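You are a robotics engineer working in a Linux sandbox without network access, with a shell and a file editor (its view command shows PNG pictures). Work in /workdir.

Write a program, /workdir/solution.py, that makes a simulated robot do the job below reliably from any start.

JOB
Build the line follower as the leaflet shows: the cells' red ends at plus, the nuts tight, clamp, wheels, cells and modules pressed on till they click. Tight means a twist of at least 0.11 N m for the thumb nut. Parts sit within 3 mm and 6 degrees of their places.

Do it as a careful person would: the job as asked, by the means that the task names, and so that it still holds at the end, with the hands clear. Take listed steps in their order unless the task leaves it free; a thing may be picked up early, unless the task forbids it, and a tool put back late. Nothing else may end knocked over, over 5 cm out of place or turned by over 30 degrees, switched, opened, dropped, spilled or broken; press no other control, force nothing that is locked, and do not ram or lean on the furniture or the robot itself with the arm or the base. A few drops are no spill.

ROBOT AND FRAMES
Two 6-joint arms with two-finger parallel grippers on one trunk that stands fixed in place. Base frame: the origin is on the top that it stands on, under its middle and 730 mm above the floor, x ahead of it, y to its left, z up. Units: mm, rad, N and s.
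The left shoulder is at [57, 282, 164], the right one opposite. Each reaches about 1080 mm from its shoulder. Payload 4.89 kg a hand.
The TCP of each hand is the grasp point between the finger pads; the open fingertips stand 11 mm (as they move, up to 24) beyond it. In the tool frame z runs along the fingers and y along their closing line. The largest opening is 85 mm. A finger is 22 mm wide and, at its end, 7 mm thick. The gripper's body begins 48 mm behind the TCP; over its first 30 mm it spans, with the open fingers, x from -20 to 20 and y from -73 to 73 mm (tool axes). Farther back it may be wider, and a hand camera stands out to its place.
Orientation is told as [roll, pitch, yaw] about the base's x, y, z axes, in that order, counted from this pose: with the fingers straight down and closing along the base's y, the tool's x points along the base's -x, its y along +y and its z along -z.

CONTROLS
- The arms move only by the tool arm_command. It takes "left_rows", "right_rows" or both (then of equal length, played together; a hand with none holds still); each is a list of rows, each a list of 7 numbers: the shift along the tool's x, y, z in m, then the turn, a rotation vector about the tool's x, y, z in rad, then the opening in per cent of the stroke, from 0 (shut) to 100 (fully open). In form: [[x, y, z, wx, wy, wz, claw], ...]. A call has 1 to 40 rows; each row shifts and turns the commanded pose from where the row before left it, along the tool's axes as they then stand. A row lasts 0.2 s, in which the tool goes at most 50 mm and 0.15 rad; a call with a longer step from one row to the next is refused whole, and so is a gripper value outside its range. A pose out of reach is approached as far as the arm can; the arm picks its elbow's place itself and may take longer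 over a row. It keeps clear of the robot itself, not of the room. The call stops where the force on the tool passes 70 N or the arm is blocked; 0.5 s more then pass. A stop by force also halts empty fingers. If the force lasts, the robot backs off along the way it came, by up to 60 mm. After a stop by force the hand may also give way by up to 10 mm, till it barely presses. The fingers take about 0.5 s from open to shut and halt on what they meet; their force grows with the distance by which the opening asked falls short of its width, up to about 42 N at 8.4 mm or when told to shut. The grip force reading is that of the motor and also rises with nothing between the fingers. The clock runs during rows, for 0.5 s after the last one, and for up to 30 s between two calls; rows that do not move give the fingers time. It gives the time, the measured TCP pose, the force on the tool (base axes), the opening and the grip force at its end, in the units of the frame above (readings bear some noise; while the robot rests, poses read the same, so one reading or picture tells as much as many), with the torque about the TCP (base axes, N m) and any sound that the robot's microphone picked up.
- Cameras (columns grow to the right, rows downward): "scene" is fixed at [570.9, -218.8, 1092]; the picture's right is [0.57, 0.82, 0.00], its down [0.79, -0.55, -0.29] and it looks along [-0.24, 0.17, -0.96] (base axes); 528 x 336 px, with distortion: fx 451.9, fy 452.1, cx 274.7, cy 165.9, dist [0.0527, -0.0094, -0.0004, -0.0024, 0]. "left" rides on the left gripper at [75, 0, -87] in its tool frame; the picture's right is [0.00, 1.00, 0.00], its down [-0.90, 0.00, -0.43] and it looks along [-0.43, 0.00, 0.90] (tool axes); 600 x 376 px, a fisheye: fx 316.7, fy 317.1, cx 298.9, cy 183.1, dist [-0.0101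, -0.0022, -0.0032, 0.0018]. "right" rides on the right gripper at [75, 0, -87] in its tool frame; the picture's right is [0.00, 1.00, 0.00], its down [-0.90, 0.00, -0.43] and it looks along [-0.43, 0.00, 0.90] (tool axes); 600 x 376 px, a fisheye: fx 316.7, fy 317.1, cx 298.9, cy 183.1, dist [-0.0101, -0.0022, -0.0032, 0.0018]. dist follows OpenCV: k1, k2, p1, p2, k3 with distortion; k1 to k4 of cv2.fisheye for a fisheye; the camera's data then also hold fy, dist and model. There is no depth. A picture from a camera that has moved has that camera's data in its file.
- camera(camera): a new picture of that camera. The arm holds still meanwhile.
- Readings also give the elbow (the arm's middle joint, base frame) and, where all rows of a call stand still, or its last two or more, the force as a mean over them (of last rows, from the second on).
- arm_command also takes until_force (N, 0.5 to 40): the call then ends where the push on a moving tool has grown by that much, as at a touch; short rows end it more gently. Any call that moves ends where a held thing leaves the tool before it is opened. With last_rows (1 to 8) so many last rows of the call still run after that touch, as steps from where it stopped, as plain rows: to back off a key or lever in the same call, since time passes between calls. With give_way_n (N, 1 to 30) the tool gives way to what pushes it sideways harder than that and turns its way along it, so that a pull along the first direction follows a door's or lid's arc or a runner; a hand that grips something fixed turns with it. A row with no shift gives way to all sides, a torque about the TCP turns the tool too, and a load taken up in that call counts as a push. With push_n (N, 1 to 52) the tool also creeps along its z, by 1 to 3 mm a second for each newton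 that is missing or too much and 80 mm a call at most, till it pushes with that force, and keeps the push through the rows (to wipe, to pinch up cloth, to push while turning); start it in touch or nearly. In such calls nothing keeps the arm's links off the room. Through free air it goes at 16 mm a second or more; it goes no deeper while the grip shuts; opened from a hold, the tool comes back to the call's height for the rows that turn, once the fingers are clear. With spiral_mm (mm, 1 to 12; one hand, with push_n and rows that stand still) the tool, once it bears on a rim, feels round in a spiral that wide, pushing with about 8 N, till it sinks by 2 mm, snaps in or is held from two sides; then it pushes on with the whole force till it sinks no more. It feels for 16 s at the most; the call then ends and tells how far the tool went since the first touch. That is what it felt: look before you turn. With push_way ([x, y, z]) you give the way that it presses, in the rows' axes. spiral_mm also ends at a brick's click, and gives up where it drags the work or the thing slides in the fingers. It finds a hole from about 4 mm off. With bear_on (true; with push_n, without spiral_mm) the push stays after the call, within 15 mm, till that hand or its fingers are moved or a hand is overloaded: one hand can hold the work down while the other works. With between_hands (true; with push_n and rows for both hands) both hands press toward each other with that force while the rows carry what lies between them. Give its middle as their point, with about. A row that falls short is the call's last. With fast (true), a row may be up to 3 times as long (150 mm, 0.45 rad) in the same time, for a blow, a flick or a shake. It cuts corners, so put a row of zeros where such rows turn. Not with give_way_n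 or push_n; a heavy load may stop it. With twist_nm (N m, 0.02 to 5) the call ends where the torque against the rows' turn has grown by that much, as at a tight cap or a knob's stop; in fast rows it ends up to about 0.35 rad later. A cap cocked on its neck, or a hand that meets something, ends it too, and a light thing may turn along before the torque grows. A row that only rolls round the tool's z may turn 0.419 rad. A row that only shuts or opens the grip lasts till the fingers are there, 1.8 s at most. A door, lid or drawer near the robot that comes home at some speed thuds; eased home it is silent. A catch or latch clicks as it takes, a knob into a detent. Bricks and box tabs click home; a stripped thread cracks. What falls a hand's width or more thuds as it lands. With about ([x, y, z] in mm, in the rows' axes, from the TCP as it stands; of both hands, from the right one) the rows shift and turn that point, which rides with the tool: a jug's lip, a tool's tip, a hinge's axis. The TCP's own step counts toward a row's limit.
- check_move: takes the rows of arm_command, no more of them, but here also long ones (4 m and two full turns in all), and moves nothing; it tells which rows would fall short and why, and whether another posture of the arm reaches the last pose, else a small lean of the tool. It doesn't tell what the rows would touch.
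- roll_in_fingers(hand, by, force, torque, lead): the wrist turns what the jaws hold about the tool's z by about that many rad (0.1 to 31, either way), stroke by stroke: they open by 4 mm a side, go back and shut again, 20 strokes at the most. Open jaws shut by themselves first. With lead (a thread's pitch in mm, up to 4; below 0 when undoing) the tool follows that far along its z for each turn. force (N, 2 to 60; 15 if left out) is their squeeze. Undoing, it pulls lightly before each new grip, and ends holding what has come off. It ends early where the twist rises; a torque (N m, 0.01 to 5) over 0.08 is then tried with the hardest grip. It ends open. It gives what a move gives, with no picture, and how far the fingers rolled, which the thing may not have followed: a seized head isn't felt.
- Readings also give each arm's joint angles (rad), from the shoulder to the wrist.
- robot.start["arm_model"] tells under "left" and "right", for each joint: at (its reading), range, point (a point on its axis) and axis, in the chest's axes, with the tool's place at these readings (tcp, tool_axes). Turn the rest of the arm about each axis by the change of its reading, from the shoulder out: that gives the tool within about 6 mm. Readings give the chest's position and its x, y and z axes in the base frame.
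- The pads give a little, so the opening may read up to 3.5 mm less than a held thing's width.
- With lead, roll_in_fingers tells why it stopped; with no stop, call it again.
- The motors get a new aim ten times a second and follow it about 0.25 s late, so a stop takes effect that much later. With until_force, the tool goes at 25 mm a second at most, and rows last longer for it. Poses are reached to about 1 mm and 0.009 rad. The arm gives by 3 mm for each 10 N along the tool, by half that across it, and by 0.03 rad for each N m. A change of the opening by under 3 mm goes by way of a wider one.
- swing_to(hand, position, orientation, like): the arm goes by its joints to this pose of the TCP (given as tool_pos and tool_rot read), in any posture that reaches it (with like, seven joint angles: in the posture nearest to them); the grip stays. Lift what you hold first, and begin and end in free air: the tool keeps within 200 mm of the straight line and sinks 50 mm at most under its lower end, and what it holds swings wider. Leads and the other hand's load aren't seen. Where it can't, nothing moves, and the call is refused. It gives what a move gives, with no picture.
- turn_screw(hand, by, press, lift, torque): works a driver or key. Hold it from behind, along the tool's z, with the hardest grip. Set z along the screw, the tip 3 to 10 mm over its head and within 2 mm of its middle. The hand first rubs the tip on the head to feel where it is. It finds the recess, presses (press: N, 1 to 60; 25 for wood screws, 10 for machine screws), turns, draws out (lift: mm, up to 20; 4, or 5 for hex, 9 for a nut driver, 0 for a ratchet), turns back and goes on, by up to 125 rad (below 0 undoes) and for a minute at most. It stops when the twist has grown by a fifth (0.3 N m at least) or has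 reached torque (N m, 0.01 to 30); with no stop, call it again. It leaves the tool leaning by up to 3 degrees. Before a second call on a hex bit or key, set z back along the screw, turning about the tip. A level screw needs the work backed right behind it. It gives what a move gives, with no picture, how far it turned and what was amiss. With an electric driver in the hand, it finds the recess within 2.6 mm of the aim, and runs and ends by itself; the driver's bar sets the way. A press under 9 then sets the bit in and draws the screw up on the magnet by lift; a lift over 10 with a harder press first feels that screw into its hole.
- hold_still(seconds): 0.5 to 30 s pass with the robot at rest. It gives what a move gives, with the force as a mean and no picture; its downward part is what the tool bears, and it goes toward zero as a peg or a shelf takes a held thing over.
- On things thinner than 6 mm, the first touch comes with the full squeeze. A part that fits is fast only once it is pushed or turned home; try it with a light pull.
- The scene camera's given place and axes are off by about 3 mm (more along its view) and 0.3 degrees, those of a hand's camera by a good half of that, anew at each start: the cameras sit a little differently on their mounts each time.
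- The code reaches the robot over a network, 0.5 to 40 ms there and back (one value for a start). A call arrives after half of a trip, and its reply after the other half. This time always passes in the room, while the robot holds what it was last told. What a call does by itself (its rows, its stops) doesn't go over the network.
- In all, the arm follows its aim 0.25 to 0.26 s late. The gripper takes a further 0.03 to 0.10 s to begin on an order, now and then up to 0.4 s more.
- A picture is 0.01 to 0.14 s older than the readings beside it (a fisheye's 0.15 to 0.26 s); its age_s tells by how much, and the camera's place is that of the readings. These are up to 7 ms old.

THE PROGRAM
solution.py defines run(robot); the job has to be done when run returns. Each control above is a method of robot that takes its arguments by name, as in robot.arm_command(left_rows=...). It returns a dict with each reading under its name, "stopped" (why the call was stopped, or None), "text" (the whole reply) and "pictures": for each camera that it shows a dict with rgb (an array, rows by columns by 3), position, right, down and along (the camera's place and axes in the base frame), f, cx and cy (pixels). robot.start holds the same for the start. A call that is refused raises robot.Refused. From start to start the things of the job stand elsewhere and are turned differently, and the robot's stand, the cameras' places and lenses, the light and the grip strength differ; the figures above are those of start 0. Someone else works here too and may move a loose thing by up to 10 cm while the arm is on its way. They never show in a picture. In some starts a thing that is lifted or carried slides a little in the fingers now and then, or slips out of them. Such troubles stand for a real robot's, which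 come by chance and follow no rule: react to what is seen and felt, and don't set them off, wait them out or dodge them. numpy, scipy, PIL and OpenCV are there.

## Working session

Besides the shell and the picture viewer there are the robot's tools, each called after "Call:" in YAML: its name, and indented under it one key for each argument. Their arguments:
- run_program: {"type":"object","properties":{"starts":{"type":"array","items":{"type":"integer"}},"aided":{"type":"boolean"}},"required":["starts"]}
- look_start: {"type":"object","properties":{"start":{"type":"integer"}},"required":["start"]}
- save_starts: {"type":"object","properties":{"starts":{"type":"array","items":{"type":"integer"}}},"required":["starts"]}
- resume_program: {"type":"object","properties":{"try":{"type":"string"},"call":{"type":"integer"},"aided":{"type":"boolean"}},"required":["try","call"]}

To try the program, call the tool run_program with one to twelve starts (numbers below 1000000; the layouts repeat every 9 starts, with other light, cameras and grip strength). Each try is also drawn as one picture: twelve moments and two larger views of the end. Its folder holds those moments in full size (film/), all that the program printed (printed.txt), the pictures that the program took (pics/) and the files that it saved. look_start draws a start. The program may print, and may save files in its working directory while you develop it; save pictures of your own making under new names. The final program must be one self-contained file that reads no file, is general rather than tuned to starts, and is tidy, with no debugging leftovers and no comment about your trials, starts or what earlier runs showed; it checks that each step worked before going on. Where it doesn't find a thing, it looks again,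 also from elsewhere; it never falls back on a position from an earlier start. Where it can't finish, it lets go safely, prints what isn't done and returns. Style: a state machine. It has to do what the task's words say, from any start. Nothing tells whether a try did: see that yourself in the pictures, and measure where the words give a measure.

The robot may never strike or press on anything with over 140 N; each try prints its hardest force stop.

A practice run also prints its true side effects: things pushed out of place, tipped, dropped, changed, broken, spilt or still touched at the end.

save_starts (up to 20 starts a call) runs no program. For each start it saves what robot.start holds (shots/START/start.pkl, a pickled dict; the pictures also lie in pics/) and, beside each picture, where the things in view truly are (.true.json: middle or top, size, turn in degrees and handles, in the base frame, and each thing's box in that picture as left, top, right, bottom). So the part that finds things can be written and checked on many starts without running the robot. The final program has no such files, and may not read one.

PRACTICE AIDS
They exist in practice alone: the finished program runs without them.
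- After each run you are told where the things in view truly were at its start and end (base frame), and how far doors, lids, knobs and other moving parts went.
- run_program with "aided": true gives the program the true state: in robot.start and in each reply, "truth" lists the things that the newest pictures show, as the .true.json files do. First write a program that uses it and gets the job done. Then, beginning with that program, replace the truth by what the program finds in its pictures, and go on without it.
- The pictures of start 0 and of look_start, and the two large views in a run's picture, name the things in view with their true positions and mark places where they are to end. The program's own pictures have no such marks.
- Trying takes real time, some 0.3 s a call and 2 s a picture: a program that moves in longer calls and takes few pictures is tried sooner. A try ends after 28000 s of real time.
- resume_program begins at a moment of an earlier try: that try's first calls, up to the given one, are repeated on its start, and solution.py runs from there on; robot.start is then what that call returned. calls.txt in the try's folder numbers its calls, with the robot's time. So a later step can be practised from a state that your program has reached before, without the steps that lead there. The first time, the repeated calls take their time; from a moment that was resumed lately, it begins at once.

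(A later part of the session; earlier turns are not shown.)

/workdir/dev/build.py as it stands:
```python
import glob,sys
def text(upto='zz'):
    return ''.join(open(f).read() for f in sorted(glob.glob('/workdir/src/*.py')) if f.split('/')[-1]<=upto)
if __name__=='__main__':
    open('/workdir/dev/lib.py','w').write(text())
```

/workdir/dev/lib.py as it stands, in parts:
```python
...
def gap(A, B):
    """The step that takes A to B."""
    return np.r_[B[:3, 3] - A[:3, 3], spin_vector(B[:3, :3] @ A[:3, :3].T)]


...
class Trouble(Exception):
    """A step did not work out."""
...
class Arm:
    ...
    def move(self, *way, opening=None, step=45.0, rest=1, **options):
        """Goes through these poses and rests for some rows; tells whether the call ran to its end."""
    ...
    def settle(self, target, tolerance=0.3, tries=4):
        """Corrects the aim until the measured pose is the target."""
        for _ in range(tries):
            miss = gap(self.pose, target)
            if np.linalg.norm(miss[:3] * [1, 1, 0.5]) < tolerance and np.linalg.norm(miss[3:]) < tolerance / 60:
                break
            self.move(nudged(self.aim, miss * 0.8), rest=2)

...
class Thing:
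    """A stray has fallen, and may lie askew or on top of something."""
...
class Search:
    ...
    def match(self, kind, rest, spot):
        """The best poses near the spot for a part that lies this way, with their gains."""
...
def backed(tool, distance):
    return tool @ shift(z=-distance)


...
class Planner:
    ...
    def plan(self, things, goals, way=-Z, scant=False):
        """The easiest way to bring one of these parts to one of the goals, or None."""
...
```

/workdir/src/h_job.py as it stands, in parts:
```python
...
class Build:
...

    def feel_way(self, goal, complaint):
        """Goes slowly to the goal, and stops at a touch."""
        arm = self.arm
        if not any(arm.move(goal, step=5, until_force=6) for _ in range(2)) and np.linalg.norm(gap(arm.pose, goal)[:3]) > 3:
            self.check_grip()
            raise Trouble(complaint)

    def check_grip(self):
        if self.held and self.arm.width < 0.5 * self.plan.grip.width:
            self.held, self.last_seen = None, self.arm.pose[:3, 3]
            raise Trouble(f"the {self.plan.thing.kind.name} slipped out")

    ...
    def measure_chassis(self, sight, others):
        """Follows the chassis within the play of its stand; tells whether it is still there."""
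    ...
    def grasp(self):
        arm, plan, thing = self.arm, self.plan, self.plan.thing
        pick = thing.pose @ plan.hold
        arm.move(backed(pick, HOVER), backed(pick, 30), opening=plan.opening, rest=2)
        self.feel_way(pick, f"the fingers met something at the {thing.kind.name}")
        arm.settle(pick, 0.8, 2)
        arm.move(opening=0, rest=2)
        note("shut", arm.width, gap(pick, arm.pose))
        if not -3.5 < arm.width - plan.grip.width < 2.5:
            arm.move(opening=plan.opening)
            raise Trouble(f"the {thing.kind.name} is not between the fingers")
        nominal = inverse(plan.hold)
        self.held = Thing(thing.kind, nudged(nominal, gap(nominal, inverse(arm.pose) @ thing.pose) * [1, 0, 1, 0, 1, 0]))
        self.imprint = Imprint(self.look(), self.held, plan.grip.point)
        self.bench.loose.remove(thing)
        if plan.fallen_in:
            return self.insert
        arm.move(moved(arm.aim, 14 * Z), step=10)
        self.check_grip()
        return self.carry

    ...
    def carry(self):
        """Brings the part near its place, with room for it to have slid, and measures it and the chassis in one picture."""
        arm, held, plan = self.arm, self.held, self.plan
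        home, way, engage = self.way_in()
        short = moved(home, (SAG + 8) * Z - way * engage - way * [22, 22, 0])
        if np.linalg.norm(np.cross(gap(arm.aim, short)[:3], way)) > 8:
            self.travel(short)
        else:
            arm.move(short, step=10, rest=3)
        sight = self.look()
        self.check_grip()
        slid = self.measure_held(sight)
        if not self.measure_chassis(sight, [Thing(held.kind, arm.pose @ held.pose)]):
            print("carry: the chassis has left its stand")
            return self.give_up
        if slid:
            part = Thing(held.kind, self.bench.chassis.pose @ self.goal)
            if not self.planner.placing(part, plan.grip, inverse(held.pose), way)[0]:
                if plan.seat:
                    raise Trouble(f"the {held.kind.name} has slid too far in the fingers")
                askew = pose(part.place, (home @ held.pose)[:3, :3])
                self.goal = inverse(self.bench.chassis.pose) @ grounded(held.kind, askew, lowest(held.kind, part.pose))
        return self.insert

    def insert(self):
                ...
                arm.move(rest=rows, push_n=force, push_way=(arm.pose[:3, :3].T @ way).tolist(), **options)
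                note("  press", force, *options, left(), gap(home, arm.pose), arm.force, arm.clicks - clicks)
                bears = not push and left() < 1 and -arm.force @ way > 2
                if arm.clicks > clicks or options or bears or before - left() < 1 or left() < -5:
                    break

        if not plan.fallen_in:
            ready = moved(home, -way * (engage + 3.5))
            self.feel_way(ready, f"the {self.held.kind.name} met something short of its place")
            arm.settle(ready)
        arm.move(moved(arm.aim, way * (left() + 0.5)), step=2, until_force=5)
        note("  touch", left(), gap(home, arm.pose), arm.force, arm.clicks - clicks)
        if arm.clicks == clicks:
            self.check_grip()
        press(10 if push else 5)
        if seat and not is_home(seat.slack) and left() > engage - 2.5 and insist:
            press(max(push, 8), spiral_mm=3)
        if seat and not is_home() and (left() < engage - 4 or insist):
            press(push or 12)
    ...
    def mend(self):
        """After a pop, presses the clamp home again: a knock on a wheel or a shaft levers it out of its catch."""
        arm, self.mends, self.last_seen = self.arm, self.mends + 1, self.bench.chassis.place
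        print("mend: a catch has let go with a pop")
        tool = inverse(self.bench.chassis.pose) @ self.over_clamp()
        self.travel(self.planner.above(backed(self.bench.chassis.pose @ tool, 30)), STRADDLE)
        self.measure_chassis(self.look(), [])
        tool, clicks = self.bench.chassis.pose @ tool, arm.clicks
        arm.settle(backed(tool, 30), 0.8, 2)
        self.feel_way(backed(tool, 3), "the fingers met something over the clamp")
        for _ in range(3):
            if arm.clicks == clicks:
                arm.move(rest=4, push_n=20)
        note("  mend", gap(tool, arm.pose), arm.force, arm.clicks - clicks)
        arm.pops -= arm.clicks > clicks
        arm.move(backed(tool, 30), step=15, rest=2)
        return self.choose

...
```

```bash
cd /workdir && cat src/e_vision.py; cat dev/harness.py
```

```text
# ------------------------------------------------------------------------------------------------
# Seeing: the shapes are compared with the pictures by their paints and their edges.
# ------------------------------------------------------------------------------------------------

def bluish(rgb):
    r, g, b = np.moveaxis(rgb + 4, -1, 0)
    return (b > 1.35 * r) & (g > 1.2 * r) & (b > g) & (b < 1.7 * g) & (g > 50)


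def colour_bins(rgb):
    return tuple(np.moveaxis((np.sqrt(np.clip(rgb, 0, 255) / 256) * 40).astype(int), -1, 0))


def colour_odds(samples):
    """For each colour, its log likelihood among these samples."""
    table = np.zeros((40, 40, 40), np.float32)
    np.add.at(table, colour_bins(samples), 40 ** 3 / max(len(samples), 5000))
    return np.log(np.minimum(gaussian_filter(table, 0.8), 100) + 0.7)


def paint_odds(light):
    """For each colour, the log likelihood of each paint in this light. A mirror may show the red chassis too."""
    random, n, tables = np.random.default_rng(0), 5000, []
    for k, (colour, dark, glare) in enumerate(PAINTS):
        if k == MIRROR:
            colour = colour + np.maximum(random.uniform(-1, 1, (n, 1)), 0) * np.subtract(PAINTS[RED][0], colour)
        seen = colour * random.uniform(dark, 1.25, (n, 1)) * random.normal(1, 0.05, (n, 3))
        seen += glare * np.array([0.87, 1, 1.06]) * random.uniform(0, 1, (n, 1)) ** 3
        tables.append(colour_odds(seen * light + random.normal(0, 3, (n, 3))))
    return np.stack(tables + [np.full_like(tables[0], 1.9)], -1)


def trace(eye, rays, things):
    """Depth, paint and thing that each ray meets."""
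    depth, paint, owner = np.full(len(rays), np.inf), np.full(len(rays), UNKNOWN), np.full(len(rays), -1)
    for k, thing in enumerate(things):
        shape, start, local = thing.look, apply(inverse(thing.pose), eye), rays @ thing.pose[:3, :3]
        to_middle = shape.middle - start
        near = np.flatnonzero(to_middle @ to_middle - (local @ to_middle) ** 2 < shape.reach ** 2)
        if len(near):
            hit, hit_paint = shape.cast(start, local[near])
            first = hit < depth[near]
            depth[near[first]], paint[near[first]], owner[near[first]] = hit[first], hit_paint[first], k
    return depth, paint, owner


# Points on a shape's edges, where each was found and how surely, and how plain it should have been.
Edges = collections.namedtuple("Edges", "sample points pixels normals weights plain")


class Sight(View):
    """A hand camera's picture, with the part of it that the fingers leave clear and the odds of each paint.

    Its pose follows from the tool's and from the camera's mounting on the hand."""

    def __init__(self, data, tool, width, mounting, things):
        super().__init__(data)
        self.tool = tool
        self.remount(mounting)
        hidden = np.zeros(self.rgb.shape[:2], np.uint8)
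        for points, _ in hand_pieces(round(width))[:10]:
            cv2.fillConvexPoly(hidden, cv2.convexHull(self.project(apply(tool, points)).astype(np.int32)), 1)
        hidden[-22:] = 1
        self.clear = cv2.dilate(hidden, np.ones((5, 5), np.uint8)) == 0
        grid = self.grid(8)
        colours = self.at(self.rgb, grid)
        blue = bluish(colours) & self.at(self.clear, grid)
        on_tray = blue & (trace(self.eye, self.rays(grid).reshape(-1, 3), things)[1].reshape(blue.shape) == TRAY_BLUE)
        chosen = next((colours[m] for m in (on_tray, blue) if m.sum() > 30), np.array([PAINTS[TRAY_BLUE][0]]))
        chosen = chosen[chosen.sum(1) >= np.percentile(chosen.sum(1), 30)]
        self.light = np.median(chosen, 0) / PAINTS[TRAY_BLUE][0]
        self.odds = paint_odds(self.light)[colour_bins(self.rgb)]

    def remount(self, mounting):
        self.pose = self.tool @ mounting

    def grid(self, step):
        return np.stack(np.meshgrid(*[np.arange(0.0, n, step) for n in self.size]), -1)

    def at(self, image, pixels, *more):
        x, y = np.moveaxis(np.clip(np.rint(pixels), 0, self.size - 1).astype(int), -1, 0)
        return image[(y, x, *more)]

    def sees(self, pixels, border=4):
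        return self.shows(pixels, border) & self.at(self.clear, pixels)

    def face(self, thing, count=400):
        """Points spread evenly over the thing's image, their paints, and the pixels that each stands for."""
        outline = self.project(apply(thing.pose, thing.kind.shape.skin[::7]))
        low, high = outline.min(0) - 2, outline.max(0) + 2
        step = max(np.sqrt(np.prod(high - low) / count), 0.8)
        grid = np.stack(np.meshgrid(*[np.arange(a, b, step) for a, b in zip(low, high)]), -1).reshape(-1, 2)
        rays = self.rays(grid)
        depth, paint, owner = trace(self.eye, rays, [thing])
        return self.eye + rays[owner == 0] * depth[owner == 0, None], paint[owner == 0], step ** 2

    def edges(self, thing, others, search):
        """Finds the thing's edges within search pixels of where they should be."""
        shape, world = thing.kind.shape, [thing, *others]
        solid, place, tangent = shape.outline(apply(inverse(thing.pose), self.eye))
        points = apply(thing.pose, shape.points(solid, place))
        pixels, rays = self.project(points), points - self.eye
        keep = np.flatnonzero(self.sees(pixels, 6))
        keep = keep[trace(self.eye, unit(rays[keep]), world)[0] > np.linalg.norm(rays[keep], axis=1) - 0.4]
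        along = unit(self.project(points[keep] + 0.1 * tangent[keep] @ thing.pose[:3, :3].T) - pixels[keep])
        normal = along[:, ::-1] * [1, -1]
        beside = pixels[keep, None] + normal[:, None] * np.array([-2.2, -0.6, 0.6, 2.2])[:, None]
        paint = trace(self.eye, self.rays(beside).reshape(-1, 3), world)[1].reshape(-1, 4)
        clean = (paint[:, 0] == paint[:, 1]) & (paint[:, 1] != paint[:, 2]) & (paint[:, 2] == paint[:, 3])
        clean &= self.sees(beside).all(1)
        keep, along, normal, paint = keep[clean], along[clean], normal[clean], paint[clean]
        if not len(keep):
            return Edges(np.zeros((0, 4)), points[keep], along, normal, np.zeros(0), np.zeros(0))
        offsets = np.arange(-search - 3, search + 3.01, 0.25)
        line = pixels[keep, None] + normal[:, None] * offsets[:, None]
        profile = sum(self.sample(line + along[:, None] * k) for k in (-1, 0, 1)) / 3
        slope = np.linalg.norm(profile[:, 14:-8] - profile[:, 8:-14], axis=2)
        side = np.clip(self.at(self.odds, line, paint[:, :1]) - self.at(self.odds, line, paint[:, 3:]), -2, 2)
        n = len(offsets) - 24
        fits = sum(side[:, 12 - k:][:, :n] - side[:, 12 + k:][:, :n] for k in (5, 8, 11)) / 12
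        offsets, rows = offsets[12:-12], np.arange(len(keep))
        peak = (slope[:, 1:-1] >= slope[:, 2:]) & (slope[:, 1:-1] > slope[:, :-2]) & self.sees(line[:, 12:-12])
        merit = peak * np.sqrt(slope[:, 1:-1]) * np.maximum(fits, 0) * np.exp(-0.5 * (offsets / search) ** 2)
        best = merit.argmax(1)
        a, b, c = (slope[rows, best + k] for k in range(3))
        offset = offsets[best] + 0.25 * np.clip(0.5 * (a - c) / (a - 2 * b + c - 1e-9), -1, 1)
        weight = (merit[rows, best] > 0) * np.clip((b - 8) / 30, 0, 1) * np.clip(2 * fits[rows, best], 0, 1)
        return Edges(np.c_[solid, place][keep], points[keep], pixels[keep] + normal * offset[:, None], normal, weight,
                     np.where((paint >= MIRROR).any(1), 0.3, 1))

    def misfit(self, points, pixels, normals):
        """How far the points lie off their edges, and how that changes as each point moves."""
        off = ((self.project(points + 0.01 * np.vstack([np.zeros(3), np.eye(3)])[:, None]) - pixels) * normals).sum(2)
        return off[0], (off[1:] - off[0]).T / 0.01


def refine(group, sights, others, doubt, axes=np.eye(3), searches=(4, 2.5, 1.5), mounting=None):
    """Moves the group as one body until its edges lie on those in the pictures.

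    doubt tells how far off it may be, in mm and degrees about the given axes. With a mounting, the camera's
    place on the hand is fitted too, and returned."""
    start, told, size = group[0].pose, mounting, 6 if mounting is None else 12
    frame = np.kron(np.eye(2), axes)
    prior = np.diag(np.r_[np.zeros(6), np.repeat([1 / 4, 1 / 0.008], 3) ** 2][:size])
    prior[:6, :6] = frame @ np.diag((np.array(doubt, float) * np.repeat([1, np.pi / 180], 3)) ** -2) @ frame.T
    if group[0].kind.round_axis is not None:
        axle = start[:3, :3] @ group[0].kind.round_axis
        prior[3:6, 3:6] += 1e7 * np.outer(axle, axle)
    for search in searches:
        found, origin = [], group[0].pose
        for sight in sights:
            edges = [sight.edges(thing, [t for t in group + others if t is not thing], search) for thing in group]
            found.append([np.concatenate([e[k] for e in edges]) for k in range(1, 5)])
        for scale in (search / 2, search / 3, search / 4, search / 4):
            error = np.r_[gap(start, group[0].pose), [] if mounting is None else gap(np.eye(4), inverse(told) @ mounting)]
            A, b = prior.copy(), -prior @ error
            for sight, (points, pixels, normals, weights) in zip(sights, found):
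                points = apply(group[0].pose @ inverse(origin), points)
                off, pull = sight.misfit(points, pixels, normals)
                J = np.c_[pull, np.cross(points - group[0].place, pull),
                          -pull @ sight.pose[:3, :3], -np.cross(points - sight.eye, pull) @ sight.pose[:3, :3]][:, :size]
                weighted = J.T * weights / (1 + (off / scale) ** 2)
                A, b = A + weighted @ J, b - weighted @ off
            step = np.linalg.solve(A, b)
            change = nudged(group[0].pose, step[:6]) @ inverse(group[0].pose)
            for thing in group:
                thing.pose = change @ thing.pose
            if mounting is not None:
                mounting = mounting @ nudged(np.eye(4), step[6:])
                for sight in sights:
                    sight.remount(mounting)
    return mounting


@dataclass
class Rating:
    """How well a thing fits a picture: the shares of it in view, in the right paint and with its edges found."""
    seen: float
    paint: float
    edges: float
    gain: float

    @property
    def good(self):
        return self.gain > 0 and self.paint > 0.6 and self.edges > 0.5

    @property
    def absent(self):
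        return self.seen > 0.3 and self.gain < 0 and (self.edges < 0.3 or self.paint < 0.15)


def rate(thing, sight, others):
    points, paint, area = sight.face(thing, 900)
    pixels, rays = sight.project(points), points - sight.eye
    depth, behind, _ = trace(sight.eye, unit(rays), others)
    seen = sight.sees(pixels) & (depth > np.linalg.norm(rays, axis=1) - 0.5)
    if seen.sum() < 10:
        return Rating(0, 0, 0, 0)
    odds, rows = sight.at(sight.odds, pixels[seen]), np.arange(seen.sum())
    own = odds[rows, paint[seen]]
    edges = sight.edges(thing, others, 2)
    close = (np.abs(sight.misfit(edges.points, edges.pixels, edges.normals)[0]) < 1.2) & (edges.weights > 0.05)
    return Rating(seen.mean(), np.mean(own > np.minimum(odds.max(1) - 2, 1.5)), close @ edges.plain / (edges.plain.sum() + 3),
                  np.clip(own - odds[rows, behind[seen]], -3 * (paint[seen] != MIRROR), 3).sum() * area)


def edge_field(sight, blur):
    """The edges of a picture as vectors with doubled angles, so that the sign of the contrast drops out."""
    image = cv2.GaussianBlur(np.sqrt(sight.rgb), (0, 0), 0.7)
    square = ((np.gradient(image, axis=1) + 1j * np.gradient(image, axis=0)) ** 2).sum(2)
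    field = sight.clear * square / (np.abs(square) ** 0.75 + 0.15)
    return cv2.GaussianBlur(np.dstack([field.real, field.imag]).astype(np.float32), (0, 0), blur)


class Imprint:
    """How a part shows between the fingers while its pose is known; later pictures tell how it has slid since."""

    def __init__(self, sight, part, pivot):
        self.pose, self.pivot, self.down = part.pose, apply(part.pose, pivot), unit(-sight.tool[2, :3] * [1, 0, 1])
        pixels = sight.grid(1)
        rays = sight.rays(pixels)
        depth = trace(sight.eye, rays.reshape(-1, 3), [Thing(part.kind, sight.tool @ part.pose)])[0].reshape(sight.clear.shape)
        depth = np.where(np.isfinite(depth), depth, cv2.erode(np.minimum(depth, 1e4), np.ones((7, 7))))
        strength = np.linalg.norm(edge_field(sight, 0.5), axis=2) * (depth < 1e4)
        chosen = np.flatnonzero(strength > 0.3 * np.percentile(strength[strength > 0], 95))
        chosen = np.unravel_index(np.random.default_rng(0).permutation(chosen)[:700], strength.shape)
        self.points = apply(inverse(sight.tool), sight.eye + rays[chosen] * depth[chosen][:, None]) - self.pivot
        self.vectors = edge_field(sight, 0.5)[chosen]

    def compare(self, sight, may_tilt):
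        """The part's pose in the tool's frame; it may have slid any way that was down while the hand tipped over."""
        down = unit(-sight.tool[2, :3] * [1, 0, 1])
        downs = unit(np.linspace(down, self.down, int(angle_between(down, self.down) / 25) + 1))
        return max((self.slide(sight, down, may_tilt) for down in downs), key=lambda result: result[0])[1]

    def slide(self, sight, down, may_tilt):
        """The best fit for a slide this way, and its pose. It counts only if it fits clearly better than none."""
        camera = inverse(sight.pose) @ sight.tool

        def motion(drop, side, tilt):
            return pose(self.pivot + drop * down + side * np.cross(Y, down)) @ turn(Y, tilt)

        def agreement(field, slides, count):
            local = np.array([apply(camera @ motion(*slide), self.points[:count]) for slide in slides])
            seen = cv2.remap(field, sight.pixels(local).astype(np.float32), None, cv2.INTER_LINEAR)
            fit = (seen * self.vectors[:count]).sum((1, 2)) / (self.vectors[:count] ** 2).sum()
            return fit * (1 - 0.03 * np.sqrt((slides / [15, 1.5, 5]) ** 2 + 0.01).sum(1) ** 0.8)

        def polished(slide):
            for size in (0.7, 0.7, 0.7, 0.35, 0.35, 0.35, 0.15, 0.15):
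                trials = slide + combinations((0, -1, 1), (0, -1, 1), (0, -2, 2)) * size
                fits = agreement(field, trials, None)
                slide = trials[fits.argmax()]
            return fits.max() - 0.01, slide

        field, drops = edge_field(sight, 0.5), combinations(np.arange(0, 20, 0.25), (0, -0.3, 0.3), [0])
        fits = agreement(field, drops, None)
        results = [(max(*fits[:3], 0.43) + 0.07, drops[0]), (fits.max(), drops[fits.argmax()])]
        if may_tilt:
            slides = combinations(np.arange(-3, 20, 1.5), np.arange(-6, 7, 1.5), np.arange(-32, 33, 4))
            results += map(polished, [drops[0], *slides[np.argsort(-agreement(edge_field(sight, 1.6), slides, 200))[:8]]])
        note("imprint", "%.2f" % max(fits[:3]), *["%.2f" % r[0] for r in results[1:2] + sorted(results[2:], key=lambda r: r[0])[-1:]])
        fit, slide = max(results, key=lambda result: result[0])
        return fit, motion(*slide) @ pose(-self.pivot) @ self.pose
import lib,pickle,time,traceback,sys,cfg
from lib import *
np.set_printoptions(precision=1,suppress=True,linewidth=200)
Mi=inverse(turn(Z,45))
def show(T):
    m=Mi@T; return '(%.1f %.1f %.1f | %.0f %.0f %.0f)'%(*m[:3,3],*Rotation.from_matrix(m[:3,:3]).as_euler('xyz',degrees=True))
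def go(robot):
    F=open('log.txt','w'); t0=time.time(); S=[]; n=[0]; TR=[]
    def fmt(a):
        if isinstance(a,Thing): return a.kind.name+show(a.pose)
        if isinstance(a,Rating): return 's%.2f p%.2f e%.2f g%.0f'%(a.seen,a.paint,a.edges,a.gain)
        if isinstance(a,np.ndarray) and a.shape==(6,): return '['+' '.join('%.1f'%x for x in a*[1,1,1,57.3,57.3,57.3])+']'
        if isinstance(a,np.ndarray): return '['+' '.join('%.1f'%x for x in a.ravel())+']'
        if isinstance(a,float): return '%.1f'%a
        return str(a)
    def note(*a):
        if a[0] in ('chassis','inspect','shut','  touch','  press','  rolled'):
            a=[np.r_[Mi[:3,:3]@x[:3],Mi[:3,:3]@x[3:]] if isinstance(x,np.ndarray) and x.shape==(6,) else Mi[:3,:3]@x if isinstance(x,np.ndarray) and x.shape==(3,) else x for x in a]
        print(' ',*map(fmt,a),file=F,flush=True)
        if a[0]=='in hand' and 'truth' in robot.start:
            now=truth_in_tool((b.arm.pose@b.held.pose)[:3,3])
            if 1.6<np.linalg.norm(now[0]-ref[0][0])<30 or np.linalg.norm(now[0])<40 and abs(now[1]-ref[0][1])>4: print('   true slide',fmt(now[0]-ref[0][0]),'tilt',ref[0][1],now[1],file=F,flush=True)
    ref=[None]
    def truth_in_tool(p):
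        t=min(TR[-1][1],key=lambda t:np.linalg.norm(t['centre']-p))
        return apply(inverse(b.arm.pose),t['centre']),t.get('tilt')
    lib.note=note
    def pr(*a):
        print(*a); print('!!',*a,file=F,flush=True)
        if isinstance(sys.exc_info()[1],(ValueError,IndexError)): traceback.print_exc(file=F)
    lib.print=pr
    call=Arm.call; armed=[False]; fresh=[False]; dropped=set(); slid=set(); rng=np.random.default_rng(int(robot.start['pictures']['scene']['rgb'].sum()))
    lib.MOST_SETBACKS=cfg.MOST_SETBACKS; first=rng.choice(cfg.FIRST); pops=[int(rng.choice(c)) for c in getattr(cfg,'POPS',[])]
    def logged(self,control,**k):
        rows=k.get('right_rows')
        if armed[0] and cur[0]=='carry' and rows and len(rows)>=7:
            armed[0]=False; T=self.aim; over=[]
            for i,row in enumerate(rows):
                T=T@pose(np.array(row[:3])*1000,spin(np.array(row[3:6]))); q=apply(inverse(b.bench.chassis.pose),T[:3,3])
                if abs(q[0])<50 and abs(q[1])<95: over.append(i)
            i=rng.choice(over) if over and rng.random()<cfg.OVER else rng.integers(1,len(rows)-2)
            i=min(i,len(rows)-2); claw=min(100,(self.width+7)/.85)
            k['right_rows']=rows[:i]+[row[:6]+[claw] for row in rows[i:i+2]]
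            call(self,control,**k); r=call(self,control,right_rows=[[0]*7]*3); r['stopped']='the held thing left the tool'
            fresh[0]=True; note('DROP',b.held.kind.name,i,len(rows),apply(inverse(b.bench.chassis.pose),self.pose[:3,3])); return r
        r=call(self,control,**k); n[0]+=1
        ex=[l[:170] for l in r['text'].split('\n') if l.startswith(('stopped','heard'))]
        if ex and not ('until_force' in k or 'push_n' in k or control=='roll_in_fingers') or any('pop' in l or 'crack' in l or 'thud' in l or 'leaves' in l or 'left the' in l for l in ex): note('   call',n[0],control,ex)
        if 'truth' in r and control=='camera': TR.append((len(S),r['truth']))
        return r
    Arm.call=logged
    move=Arm.move
    def mv(self,*way,**k):
        ok=move(self,*way,**k)
        if not ok and way and not ('until_force' in k or 'push_n' in k): note('   move failed',n[0],gap(self.pose,way[-1]),self.reply['stopped'],self.force,self.joints)
        return ok
    Arm.move=mv
    b=Build(robot); look=b.look; cur=['']
    def l():
        s=look(); d=dict(b.arm.reply['pictures']['right']); d['rgb']=cv2.imencode('.png',d['rgb'])[1]
        S.append(dict(pic=d,tool=b.arm.pose,width=b.arm.width,mount=b.mounting,state=cur[0],seat=b.next_seat() and b.next_seat().name,held=b.held and (b.held.kind.name,b.held.pose),
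          tray=b.bench.tray.pose,chassis=b.bench.chassis.pose,fitted=[(k.name,t.pose) for k,t in b.bench.fitted.items()],loose=[(t.kind.name,t.pose) for t in b.bench.loose],goal=b.goal,last=b.last_seen))
        if cur[0]=='grasp':
            S[-1]['state']='shut'
            if 'truth' in robot.start: ref[0]=truth_in_tool(b.plan.thing.place)
            if b.next_seat() not in slid and not b.plan.fallen_in and rng.random()<getattr(cfg,'SLIDE',0):
                arm,t=b.arm,b.plan.thing; top=apply(t.pose,t.kind.shape.skin)[:,2].max(); tip=(arm.pose@[0,0,fingertip(arm.width),1])[2]
                d=rng.uniform(2,max(min(top-tip-2,{'cell':8,'wheel':13}.get(t.kind.name,17)),3)); a=rng.normal(0,2.5)*(t.kind not in(PILLAR,NUT))
                arm.move(opening=min(arm.width+6,85)); arm.move(moved(arm.aim,d*Z)@shift(z=18)@turn(Y,a)@shift(z=-18),rest=2); arm.move(opening=0,rest=2)
                note('SLIDE',t.kind.name,d,a,arm.width)
                slid.add(b.next_seat())
        return s
    b.look=l
    for name in 'make_room find_kit calibrate survey search choose approach grasp carry insert tighten release inspect recover mend put_back give_up finish'.split():
        if not hasattr(b,name): continue
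        def wrap_(f,name=name):
            def g():
                cur[0]=name
                if name not in ('approach','grasp','release','insert','inspect','carry','tighten'):
                    print(name,b.bench and b.next_seat() and b.next_seat().name,'t=%.0f real=%.0f call=%d pic=%d'%(b.arm.reply['t'],time.time()-t0,n[0],len(S)),file=F,flush=True)
                if name=='grasp' and b.next_seat() not in dropped:
                    dropped.add(b.next_seat()); armed[0]=SEATS.index(b.next_seat())>=first and rng.random()<cfg.BY_KIND.get(b.next_seat().kind.name,cfg.DROP)
                if name=='insert': armed[0]=False
                if name=='choose' and len(b.bench.fitted) in pops:
                    pops.remove(len(b.bench.fitted)); k=rng.choice([-1,1]) if len(b.bench.fitted)>4 else -1
                    T=next(T for T in [b.bench.chassis.pose@pose((k*58,57.8,38.7+fingertip(0)),upright(a)) for a in (-np.pi/2,np.pi/2)] if b.arm.can_work(T))
                    b.travel(backed(T,40),1.5); b.arm.move(backed(T,2),step=5,until_force=5); p0=b.arm.pops
                    for force in (10,14,18,22,26,30):
                        b.arm.move(rest=4,push_n=force); note('POPPING',force,b.arm.force,gap(T,b.arm.pose))
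                        if b.arm.pops>p0: break
                    b.arm.move(backed(T,40),rest=2); b.look()
                r=f()
                if name=='choose' and r==b.approach: note('plan','seat' if b.plan.seat else 'aside',b.plan.thing,'w',b.plan.grip.width,'lean %.0f %.0f'%(lean(b.plan.origin@b.plan.hold),lean(b.plan.goal@b.plan.hold)))
                return r
            g.__name__=name; return g
        setattr(b,name,wrap_(getattr(b,name)))
    try: b.run()
    except Exception: traceback.print_exc(file=F); raise
    finally:
        F.flush(); pickle.dump(dict(S=S,TR=TR),open('data.pkl','wb'))
```

```bash
cd /workdir && grep -n "pillar 4" runs/041_start91/log.txt | head -5; awk '/pillar 4/{f=1} f' runs/041_start91/log.txt | head -50 | cut -c1-220; grep -n -i "force" runs/041_start90/log.txt | grep -v "until\|grown" | head
```

```text
299:choose pillar 4 t=679 real=728 call=393 pic=87
309:recover pillar 4 t=703 real=755 call=409 pic=90
310:put_back pillar 4 t=703 real=755 call=409 pic=90
316:recover pillar 4 t=710 real=765 call=413 pic=91
317:put_back pillar 4 t=710 real=765 call=413 pic=91
choose pillar 4 t=679 real=728 call=393 pic=87
  plan seat pillar(-124.5 -369.8 27.0 | -0 0 -23) w 13.6 lean 30 30
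  hover pillar(-125.1 -370.0 27.0 | 0 0 -23) s1.00 p0.99 e0.92 g1448
  shut 12.6 [0.2 -0.5 -0.3 0.2 0.0 -0.0]
  SLIDE pillar 9.6 -0.0 12.4
  imprint 0.26 0.33
  in hand [0.0 0.0 0.0 0.0 0.0 0.0]
   true slide [-8.4 0.0 6.6] tilt 1 0
  chassis [0.2 -0.1 0.0 0.0 -0.0 0.1] s0.47 p0.83 e0.67 g30920
!! insert: the pillar met something short of its place
recover pillar 4 t=703 real=755 call=409 pic=90
put_back pillar 4 t=703 real=755 call=409 pic=90
  imprint 0.12 0.22
  in hand [0.0 0.0 0.0 0.0 0.0 0.0]
   true slide [-7.7 -0.5 6.3] tilt 1 1
  chassis [-0.0 0.0 -0.0 -0.0 0.0 0.0] s0.00 p0.00 e0.00 g0
!! insert: the pillar met something short of its place
recover pillar 4 t=710 real=765 call=413 pic=91
put_back pillar 4 t=710 real=765 call=413 pic=91
  imprint 0.44 0.45
  in hand [0.0 0.0 0.0 0.0 0.0 0.0]
   true slide [-7.5 0.0 5.9] tilt 1 1
  chassis [-3.7 -1.3 -0.0 0.0 -0.0 -2.0] s0.00 p0.00 e0.00 g0
!! insert: the pillar met something short of its place
recover pillar 4 t=716 real=774 call=417 pic=92
put_back pillar 4 t=716 real=774 call=417 pic=92
  imprint 0.39 0.41
  in hand [0.0 0.0 0.0 0.0 0.0 0.0]
   true slide [-7.3 -0.7 6.5] tilt 1 1
  chassis [3.3 1.6 -0.0 0.0 -0.0 1.5] s0.47 p0.86 e0.65 g48029
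!! insert: the pillar met something short of its place
recover pillar 4 t=722 real=784 call=421 pic=93
put_back pillar 4 t=722 real=784 call=421 pic=93
  imprint 0.42 0.42
  in hand [0.0 0.0 0.0 0.0 0.0 0.0]
   true slide [-7.7 -0.5 6.7] tilt 1 1
  chassis [0.1 0.7 0.0 -0.0 -0.0 -0.2] s0.06 p0.77 e0.71 g4049
!! insert: the pillar met something short of its place
recover pillar 4 t=728 real=792 call=425 pic=94
put_back pillar 4 t=728 real=792 call=425 pic=94
  imprint 0.49 0.49
  in hand [0.0 0.0 0.0 0.0 0.0 0.0]
   true slide [-7.8 -0.9 5.9] tilt 1 1
  chassis [0.4 0.0 0.0 -0.0 0.0 0.5] s0.06 p0.87 e0.73 g4481
!! insert: the pillar met something short of its place
recover pillar 4 t=733 real=798 call=429 pic=95
put_back pillar 4 t=733 real=798 call=429 pic=95
  imprint 0.47 0.47
  in hand [0.0 0.0 0.0 0.0 0.0 0.0]
   true slide [-7.4 -0.3 6.4] tilt 1 1
213:     call 270 arm_command ['stopped in row 1 (right hand): the force on the tool passed its limit at 70 N (the readings are from after the stop); the commanded pose is now the measured one']
```

```bash
cd /workdir && sed -n 190,225p runs/041_start90/log.txt | cut -c1-220; cat src/g_plan.py
```

```text
  in hand [0.0 0.0 2.0 0.0 0.0 0.0]
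   true slide [-0.0 -0.6 1.9] tilt 3 1
  chassis [0.7 0.7 0.0 0.0 0.0 0.0] s0.63 p0.79 e0.84 g56468
    touch -0.2 [-0.4 0.0 -0.2 0.1 -0.1 -0.2] [0.6 -0.3 0.9] 0
    press 10 -0.7 [-0.1 0.0 -0.7 -0.1 -0.1 -0.2] [1.6 2.3 10.2] 1
  chassis [-0.0 0.1 0.0 0.0 0.0 0.0] s0.72 p0.86 e0.90 g56176
  inspect [0.0 -0.3 -0.1 0.1 0.5 -0.4] s1.00 p0.36 e0.56 g3145
choose cell 1 t=440 real=503 call=239 pic=61
  plan seat cell(530.8 -188.7 18.0 | 0 0 -0) w 18.4 lean 0 0
  hover cell(530.0 -187.9 18.0 | 0 0 -0) s1.00 p0.96 e0.89 g8302
  shut 18.3 [0.5 -0.0 0.2 -0.1 0.4 0.3]
  imprint 0.91 0.91 0.90
  in hand [0.0 0.0 0.0 0.0 0.0 0.0]
  chassis [-0.3 -0.2 0.0 -0.0 0.0 -0.1] s0.54 p0.83 e0.81 g60188
    touch 4.8 [0.2 -0.1 4.8 -0.1 0.0 0.2] [-0.3 0.1 -0.9] 0
    press 10 1.4 [0.2 0.1 1.4 -0.0 -0.1 0.2] [1.8 1.1 4.3] 0
    press 10 -0.1 [-0.0 0.3 -0.1 -0.1 0.0 0.2] [0.6 0.5 7.1] 1
  chassis [0.1 -0.1 0.0 -0.0 -0.0 0.0] s0.62 p0.92 e0.86 g61179
  inspect [-0.4 -0.1 -0.0 0.0 0.2 -0.1] s0.97 p0.84 e0.91 g7502
choose cell 2 t=473 real=537 call=261 pic=65
  plan seat cell(530.3 -242.9 18.0 | 180 -0 -180) w 18.4 lean 0 23
  hover cell(530.8 -243.1 18.0 | 180 -0 180) s1.00 p0.94 e0.94 g8690
  shut 18.3 [0.7 -0.2 0.1 0.2 -0.2 -0.1]
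     call 270 arm_command ['stopped in row 1 (right hand): the force on the tool passed its limit at 70 N (the readings are from after the stop); the commanded pose is now the measured one']
  SLIDE cell 7.6 1.3 7.9
!! grasp: the cell slipped out
recover cell 2 t=487 real=548 call=271 pic=67
search cell 2 t=493 real=551 call=276 pic=68
  seeds [549.7 205.8 20.0] [573.7 157.8 24.0] [417.7 73.8 4.0] [366.4 -56.0 44.2]
    hunt cell(226.3 -295.7 39.3 | 0 -0 1) -2494.7 0.36
    hunt cell(530.5 -243.2 18.4 | -0 -0 179) 21860.4 0.90
    hunt cell(530.5 -243.2 18.4 | 0 -0 179) 21869.9 0.91
    hunt cell(530.6 -243.2 18.4 | -90 -0 180) 20677.7 0.91
    hunt cell(539.9 -243.3 18.4 | 0 -0 -0) 14948.6 0.64
    hunt cell(539.9 -243.3 18.4 | 90 0 -0) 14291.8 0.64
    hunt cell(530.4 -243.2 18.5 | -180 0 -0) 13966.9 0.73


# ------------------------------------------------------------------------------------------------
# Planning: poses of the hand that are in reach and keep clear of things
# ------------------------------------------------------------------------------------------------

HOVER, SAG = 55.0, 7.0


class Bench:
    """What is known to stand on the table. Nests are where the parts lay at first."""

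    def __init__(self, place):
        self.tray, self.chassis = Thing(TRAY, place), Thing(CHASSIS, place)
        self.fitted, self.loose, self.nests = {}, [], []

    @property
    def assembly(self):
        return [self.chassis, *self.fitted.values()]

    @property
    def ground(self):
        return self.tray.place[2] + FLOOR

    def wanted(self, kind):
        return sum(seat.kind is kind and seat not in self.fitted for seat in SEATS)

    def astray(self, thing):
        return all(np.linalg.norm(nest.place - thing.place) > 10 for nest in self.nests)

    def missing(self):
        return [kind for kind in KINDS if sum(thing.kind is kind for thing in self.loose) < self.wanted(kind)]

    def vacant(self, kind, R, random):
        """A pose on the tray for a part that is turned like this: near the chassis, with room, and off the chocks."""
        chocks = [nest for nest in self.nests if nest.kind in (WHEEL, CELL)]
        low, high = self.bounds(self.assembly + self.loose + chocks)[:, :, :2]
        own = self.bounds([Thing(kind, pose(self.tray.place, R))])[:, :, :2]
        spots = combinations(range(-330, 331, 10), range(-140, 121, 10))
        near, far = spots + own[0].min(0), spots + own[1].max(0)
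        room = np.linalg.norm(np.maximum(np.maximum(low - far[:, None], near[:, None] - high), 0), axis=2).min(1)
        edge = (TRAY.shape.half[0, :2] - np.maximum(-near, far)).min(1)
        merit = np.minimum(np.minimum(room, 40), 2 * edge) - 0.03 * np.linalg.norm(spots, axis=1) + random.uniform(0, 4, len(spots))
        return grounded(kind, pose(apply(self.tray.pose, [*spots[merit.argmax()], 0]), R), self.ground)

    def things(self, *but):
        return [thing for thing in (self.tray, *self.assembly, *self.loose) if thing not in but]

    def under_leaflet(self, points):
        """How much higher the points would have to be to keep clear of the leaflet behind the tray."""
        local = apply(inverse(self.tray.pose), points)
        return ((local[:, 1] - 175) / 0.45 - local[:, 2] + 1e3 * np.minimum(local[:, 1] - 160, 0)).max()

    def bounds(self, things):
        """The lower and upper corners of boxes round all solids, in the tray's frame."""
        corners = []
        for thing in things:
            T, shape = inverse(self.tray.pose) @ thing.pose, thing.kind.shape
            centre, half = apply(T, shape.centre), shape.half @ np.abs(T[:3, :3]).T
            corners.append(np.stack([centre - half, centre + half]))
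        return np.concatenate(corners, 1)


def lean(T):
    return np.degrees(np.arccos(np.clip(-T[..., 2, 2], -1, 1)))


def backed(tool, distance):
    return tool @ shift(z=-distance)


@functools.lru_cache(maxsize=None)
def holds(kind, scant):
    """The ways to hold a part: the grip, the tool's pose in the part's frame, and a cost.

    To tip a part over, the hand comes at a slant and may hold it near a corner of the pads. Scant holds, by the
    edges of the pads, serve only to lift a part out of a narrow place."""
    found, tipping = [], combinations(combinations((0, 90, 180, 270), (35, 45, 55)).sum(1), [0], (-7, -3.5, 3.5, 7))
    by_edges = combinations(range(0, 360, 10), (0, -1.5), (-9, -6, -3, 3, 6, 9))
    for grip, side in itertools.product(kind.grips, BOTH if kind.round_axis is None else [1]):
        plain = combinations(range(0, 360, 10), {0, grip.spare / 2, grip.spare}, [0])
        for pitch, extra, aside in by_edges if scant else [*plain, *tipping]:
            y = side * grip.axis
            z = spin(y * np.radians(pitch)) @ np.roll(grip.axis, 1)
            place = grip.point + z * (grip.depth + extra - fingertip(grip.width)) + aside * np.cross(y, z)
            found.append((grip, pose(place, np.c_[np.cross(y, z), y, z]), grip.cost - extra + abs(aside)))
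    return found


@dataclass
class Plan:
    """How to take a part, and where it is to go: to a seat, into which it may have fallen, or else onto the tray."""
    thing: Thing
    origin: np.ndarray
    grip: Grip
    hold: np.ndarray
    opening: float
    goal: np.ndarray
    release: float
    seat: Seat = None
    fallen_in: bool = False


class Planner:
    """Taken things are still on the bench, but will be in the hand when it comes to placing."""

    def __init__(self, arm, bench, camera, setbacks, taken=()):
        self.arm, self.bench, self.camera, self.taken, self.placings = arm, bench, camera, taken, {}
        self.random, self.variety = np.random.default_rng(setbacks), 4 * setbacks

    def strain(self, T):
        """A cost for leaning the tool, for bringing the wrist close to the shoulder and for winding it up.

        After setbacks some chance is added, so that other ways get tried."""
        wrist = T[..., :3, 3] - 242 * T[..., :3, 2] - self.arm.chain.point[0]
        radius = np.hypot(wrist[..., 0], wrist[..., 1])
        winding = wrap(np.arctan2(-T[..., 1, 0], -T[..., 0, 0]) - np.arctan2(wrist[..., 1], wrist[..., 0]))
        cost = lean(T) ** 2 / 60 + 0.15 * np.maximum(300 - radius, 0) + 0.4 * winding ** 2
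        cost += self.random.uniform(0, self.variety, cost.shape)
        return np.where((radius > 255) & (lean(T) < 57), cost, np.inf)

    def free(self, tool, width, things):
        points, room = hand_points(round(width, 1))
        points = apply(tool, points)
        near = sorted(things, key=lambda thing: np.linalg.norm(thing.place - tool[:3, 3]))
        return self.bench.under_leaflet(points) < 0 < (points[:, 2] - room).min() and not any(
            thing.kind.shape.touches(apply(inverse(thing.pose), points), room)
            for thing in near if np.linalg.norm(thing.place - tool[:3, 3]) < thing.kind.shape.reach + 160)

    def viewpoint(self, target, distance, wish):
        """The pose, turned as nearly as wished, that has the target in the middle of the picture."""
        leans = [np.zeros(3)] + [spin(Z * k * np.pi / 4) @ X * a for k in range(8) for a in (0.2, 0.4, 0.6)]
        yaw, wished_lean = yaw_and_lean(wish)
        sight = self.camera[:3, 3] + distance * self.camera[:3, 2]
        turns = [wish] + [upright(yaw + k * np.pi / 6, lean) for k in range(12) for lean in leans + [wished_lean]]
        poses = np.array([pose(target - R @ sight, R) for R in turns])
        cost = 0.3 * self.strain(poses) + 30 * np.linalg.norm(poses[:, :3, :3] - wish, axis=(1, 2))
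        for i in np.argsort(cost)[:np.isfinite(cost).sum()]:
            T = poses[i]
            if self.rise(T, STROKE, None) <= 0 and self.arm.posture(T) is not None and self.arm.can_go(T):
                return T
        raise Trouble("no place to look from")

    def rise(self, tool, width, load):
        """How much higher the hand and its load would have to be to pass over everything."""
        bench, pieces = self.bench, hand_pieces(round(width))
        points = apply(tool, hand_points(round(width))[0])
        local, starts = apply(inverse(bench.tray.pose), points), np.cumsum([0] + [len(p) for p, _ in pieces[:-1]])
        own = np.stack([np.minimum.reduceat(local, starts), np.maximum.reduceat(local, starts)])
        if load:
            own = np.concatenate([own, bench.bounds([Thing(load.kind, moved(tool @ load.pose, -SAG * Z))])], 1)
        low, high = bench.bounds(bench.things())
        over = ((own[0, :, None, :2] < high[:, :2] + 14) & (own[1, :, None, :2] > low[:, :2] - 14)).all(2)
        rises = (high[:, 2] - own[0, :, None, 2])[over]
        return max(rises.max(initial=FLOOR - own[0, :, 2].min()) + 11, bench.under_leaflet(points))

    def above(self, tool):
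        """The pose, raised as far as the open hand needs to keep clear."""
        return moved(tool, Z * max(self.rise(tool, STROKE, None), 0))

    def route(self, goal, width, load=None):
        """Poses from where the hand is to the goal that pass low over everything."""
        arm, way = self.arm, [self.arm.aim]
        for corner in arm.sweep(arm.aim, arm.joints, goal):
            way += arm.line(way[-1], corner, 25)
        heights = np.array([T[2, 3] + max(self.rise(T, width, load), 0) for T in way])
        heights = np.max([heights, np.r_[heights[1:], 0], np.r_[0, heights[:-1]]], 0)
        heights = np.minimum(np.maximum.accumulate(heights), np.maximum.accumulate(heights[::-1])[::-1])
        return [moved(T, Z * (height - T[2, 3])) for T, height in zip(way, heights)] + [goal]

    def opening(self, tool, grip, thing, others, margins):
        """The first of the openings at which the hand can come to this part and leave it, or None."""
        if not self.free(tool, grip.width, others):
            return None
        for margin in margins:
            width = min(grip.width + margin, STROKE)
            if all(self.free(backed(tool, d), width, others + [thing]) for d in (0, 12, 30)):
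                return width
        return None

    def plan(self, things, goals, way=-Z, scant=False):
        """The easiest way to bring one of these parts to one of the goals, or None."""
        kind, options = things[0].kind, []
        sources = [(thing, thing.pose @ turned) for thing in things for turned in likenesses(kind)]
        origins, goals = (np.array(a) for a in ([T for _, T in sources], [T @ S for T in goals for S in likenesses(kind)]))
        for grip, hold, cost in holds(kind, scant):
            pick_cost, place_cost = self.strain(origins @ hold), self.strain(goals @ hold)
            options.append((cost + pick_cost.min() + place_cost.min(), grip, hold, pick_cost, place_cost))
        best, least = None, np.inf
        for bound, grip, hold, pick_cost, place_cost in sorted(options, key=lambda option: option[0]):
            if bound > least - 2:
                break
            place = self.cheapest(place_cost, lambda i: self.placing(Thing(kind, goals[i]), grip, hold, way))
            pick = place and self.cheapest(pick_cost, lambda i: self.picking(sources[i][0], grip, origins[i] @ hold))
            if pick:
                cost = bound - pick_cost.min() - place_cost.min() + pick[0] + place[0]
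                if cost < least:
                    thing, origin = sources[pick[1]]
                    least, best = cost, Plan(thing, origin, grip, hold, pick[2], goals[place[1]], place[2])
        return best

    def to_seat(self, things, seat):
        """A move straight to the seat, or None. A nut finds its stud only from a hand that is nearly upright."""
        goal, way = self.bench.chassis.pose @ seat.pose, self.bench.chassis.pose[:3, :3] @ seat.way
        plan = self.plan(things, [goal], way)
        if plan and seat.kind is NUT and lean(plan.goal @ plan.hold) > 32:
            return None
        if plan:
            step = offset(seat.kind, plan.origin, goal)
            left, askew = step[:3] @ way, np.linalg.norm(step[3:])
            plan.seat, plan.fallen_in = seat, left < seat.engage and np.linalg.norm(step[:3] - left * way) < 2.5 and askew < 0.12
            plan.goal = moved(plan.origin, left * way) if plan.fallen_in else plan.goal
        return plan

    def aside(self, things, seat):
        """A move to a place and side on the tray from which the part gets to its seat in the fewest moves."""
        kind = seat.kind
        stations = [Thing(kind, self.bench.vacant(kind, (turn(Z, heading) @ rest)[:3, :3], self.random))
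                    for rest in rests(kind) for heading in np.arange(0, 360, 90) + self.random.uniform(0, 90)]
        nearer, useful = [station for station in stations if self.to_seat([station], seat)], []
        while nearer:
            goals, stations = [station.pose for station in nearer], [station for station in stations if station not in nearer]
            plan, useful = self.plan(things, goals), useful + goals
            if plan:
                return plan
            nearer = [station for station in stations if self.plan([station], goals)]
        return self.plan(things, useful, scant=True) if useful else None

    @staticmethod
    def cheapest(costs, check):
        """The cost, index and opening of the cheapest choice that passes the check; narrow openings cost more."""
        for i in np.argsort(costs)[:min(np.isfinite(costs).sum(), 24)]:
            opening, penalty = check(i)
            if opening:
                return costs[i] + penalty, i, opening
        return None

    def picking(self, thing, grip, tool):
        opening = self.opening(tool, grip, thing, self.bench.things(thing), (18, 11, 6, 4))
        if opening and self.arm.can_work(backed(tool, HOVER), tool, moved(tool, 40 * Z)):
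            return opening, 0.5 * (min(grip.width + 18, STROKE) - opening)
        return None, 0

    def placing(self, thing, grip, hold, way):
        tool, key = thing.pose @ hold, thing.pose.tobytes() + hold.tobytes()
        if key not in self.placings:
            opening = self.opening(tool, grip, thing, self.bench.things(*self.taken), (5, 3.6))
            self.placings[key] = opening and self.arm.can_work(moved(tool, 60 * Z - 15 * way), tool, backed(tool, HOVER)) and opening
        return self.placings[key], 0
```

```bash
cd /workdir/dev && cat ed.py && python - <<'EOF'
import re
p='../src/h_job.py'
s=open(p).read()
def sub(a,b):
    global s
    assert s.count(a)==1,(a,s.count(a))
    s=s.replace(a,b)
sub('''    def feel_way(self, goal, complaint):
        """Goes slowly to the goal, and stops at a touch."""
        arm = self.arm
        if not any(arm.move(goal, step=5, until_force=6) for _ in range(2)) and np.linalg.norm(gap(arm.pose, goal)[:3]) > 3:
            self.check_grip()
            raise Trouble(complaint)
''','''    def feel_way(self, goal):
        """Goes slowly to the goal, and stops at a touch; tells whether it got there."""
        arm = self.arm
        if any(arm.move(goal, step=5, until_force=6) for _ in range(2)) or np.linalg.norm(gap(arm.pose, goal)[:3]) <= 3:
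            return True
        self.check_grip()
        return False
''')
sub('''        self.feel_way(pick, f"the fingers met something at the {thing.kind.name}")
''','''        if not self.feel_way(pick):
            raise Trouble(f"the fingers met something at the {thing.kind.name}")
''')
sub('''            self.feel_way(ready, f"the {self.held.kind.name} met something short of its place")
            arm.settle(ready)
''','''            if self.feel_way(ready):
                arm.settle(ready)
            elif seat:
                raise Trouble(f"the {self.held.kind.name} met something short of its place")
''')
sub('''        self.feel_way(backed(tool, 3), "the fingers met something over the clamp")
''','''        if not self.feel_way(backed(tool, 3)):
            raise Trouble("the fingers met something over the clamp")
''')
open(p,'w').write(s)
EOF
cat final.py; python final.py stub; echo "DROP=0.0; OVER=0.0; FIRST=[0]; MOST_SETBACKS=8; BY_KIND={}; SLIDE=0.5" > /dev/null; cat cfg.py
```

```text
def sub(p,a,b):
    p='/workdir/'+p; s=open(p).read(); assert s.count(a)==1,(p,a,s.count(a)); open(p,'w').write(s.replace(a,b))
def between(p,a,b,new):
    p='/workdir/'+p; s=open(p).read(); i=s.index(a); j=s.index(b,i) if b else len(s); open(p,'w').write(s[:i]+new+s[j:])
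# writes the stripped program to solution.py (or the dev stub with "stub")
import build,ast,re,sys,shutil
def final():
    out=[l for l in build.text().split('\n') if not l.strip().startswith('note(') and not l.endswith('# dev')]
    s='\n'.join(out).replace('def note(*a):\n    pass\n\n\n','')
    assert 'note' not in re.findall(r'\w+',s)
    s=re.sub(r'\n{4,}','\n\n\n',s); tree=ast.parse(s)
    # unused names
    words=re.findall(r'\w+',s)
    for n in ast.walk(tree):
        if isinstance(n,(ast.FunctionDef,ast.ClassDef)) and words.count(n.name)<2 and not n.name.startswith('__'): print('unused',n.name)
        if isinstance(n,ast.FunctionDef):
            st={x.id for x in ast.walk(n) if isinstance(x,ast.Name) and isinstance(x.ctx,ast.Store)}|{a.arg for a in n.args.args}
            ld={x.id for x in ast.walk(n) if isinstance(x,ast.Name) and isinstance(x.ctx,ast.Load)}
            for v in st-ld-{'_','self'}: print('unused',n.name,v)
    print(len(s.split('\n')),'lines; longest',max(map(len,s.split('\n'))))
    return s
if __name__=='__main__':
    open('/workdir/dev/lib.py','w').write(build.text())
    if sys.argv[1:]==['stub']: shutil.copy('/workdir/dev/stub.py','/workdir/solution.py')
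    else: open('/workdir/solution.py','w').write(final())
DROP=0.15; OVER=0.0; FIRST=[0]; MOST_SETBACKS=8; BY_KIND={'wheel':0.3,'cell':0.4,'pillar':0.1,'thumb nut':0.1,'top deck':0.4}; SLIDE=0.45
```

```bash
cd /workdir && python - <<'EOF'
import glob,re,collections,numpy as np
D=collections.defaultdict(list)
for f in glob.glob('runs/0[34]*_start*/log.txt'):
    cur='';st=''
    for l in open(f):
        m=re.match(r'(\w+) (.*) t=',l)
        if m: st,cur=m.groups()
        m=re.match(r'\s+chassis \[(.*)\] s([\d.]+) p([\d.]+) e([\d.]+)',l)
        if m:
            v=np.array(m.group(1).split(),float); D[min(int(float(m.group(2))*10),9)].append((np.hypot(*v[:2]),abs(v[5]),cur,st))
for k in sorted(D):
    a=np.array([d[:2] for d in D[k]]); print(k,len(a),np.percentile(a[:,0],[50,95,100]).round(1),np.percentile(a[:,1],[50,95,100]).round(1),collections.Counter((d[2],d[3]) for d in D[k]).most_common(4) if k<4 else '')
EOF
```

```text
0 215 [0.4 1.2 4. ] [0.1 0.6 2.3] [(('controller', 'choose'), 94), (('thumb nut 3', 'choose'), 92), (('pillar 4', 'put_back'), 7), (('thumb nut 1', 'choose'), 5)]
1 637 [0.5 1.3 3.5] [0.1 0.6 0.9] [(('thumb nut 2', 'choose'), 117), (('sonar', 'choose'), 108), (('top deck', 'choose'), 104), (('motor driver', 'choose'), 102)]
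2 189 [0.5 1.3 2.2] [0.2 0.5 0.8] [(('thumb nut 4', 'choose'), 88), (('thumb nut 1', 'choose'), 45), (('top deck', 'choose'), 15), (('first wheel', 'choose'), 10)]
3 97 [0.5 1.5 5.1] [0.1 0.5 1.3] [(('pillar 3', 'choose'), 44), (('pillar 2', 'choose'), 18), (('controller', 'choose'), 7), (('second wheel', 'choose'), 5)]
4 356 [0.4 1.1 3.9] [0.1 0.4 1.5] 
5 436 [0.4 1.  2.1] [0.1 0.5 1.4] 
6 267 [0.3 0.9 1.7] [0.1 0.2 1. ] 
7 333 [0.4 1.  1.5] [0.1 0.8 1.1] 
8 65 [0.3 0.7 1.2] [0.1 0.4 0.5] 
9 2 [0.5 0.6 0.6] [0.2 0.2 0.2] 
```

```bash
cd /workdir/dev && python - <<'EOF'
from ed import sub
sub('src/h_job.py','        if not self.measure_chassis(sight, [Thing(held.kind, arm.pose @ held.pose)]):','        if plan.seat and not self.measure_chassis(sight, [Thing(held.kind, arm.pose @ held.pose)]):')
EOF
python final.py stub
```

```text
(no output)
```

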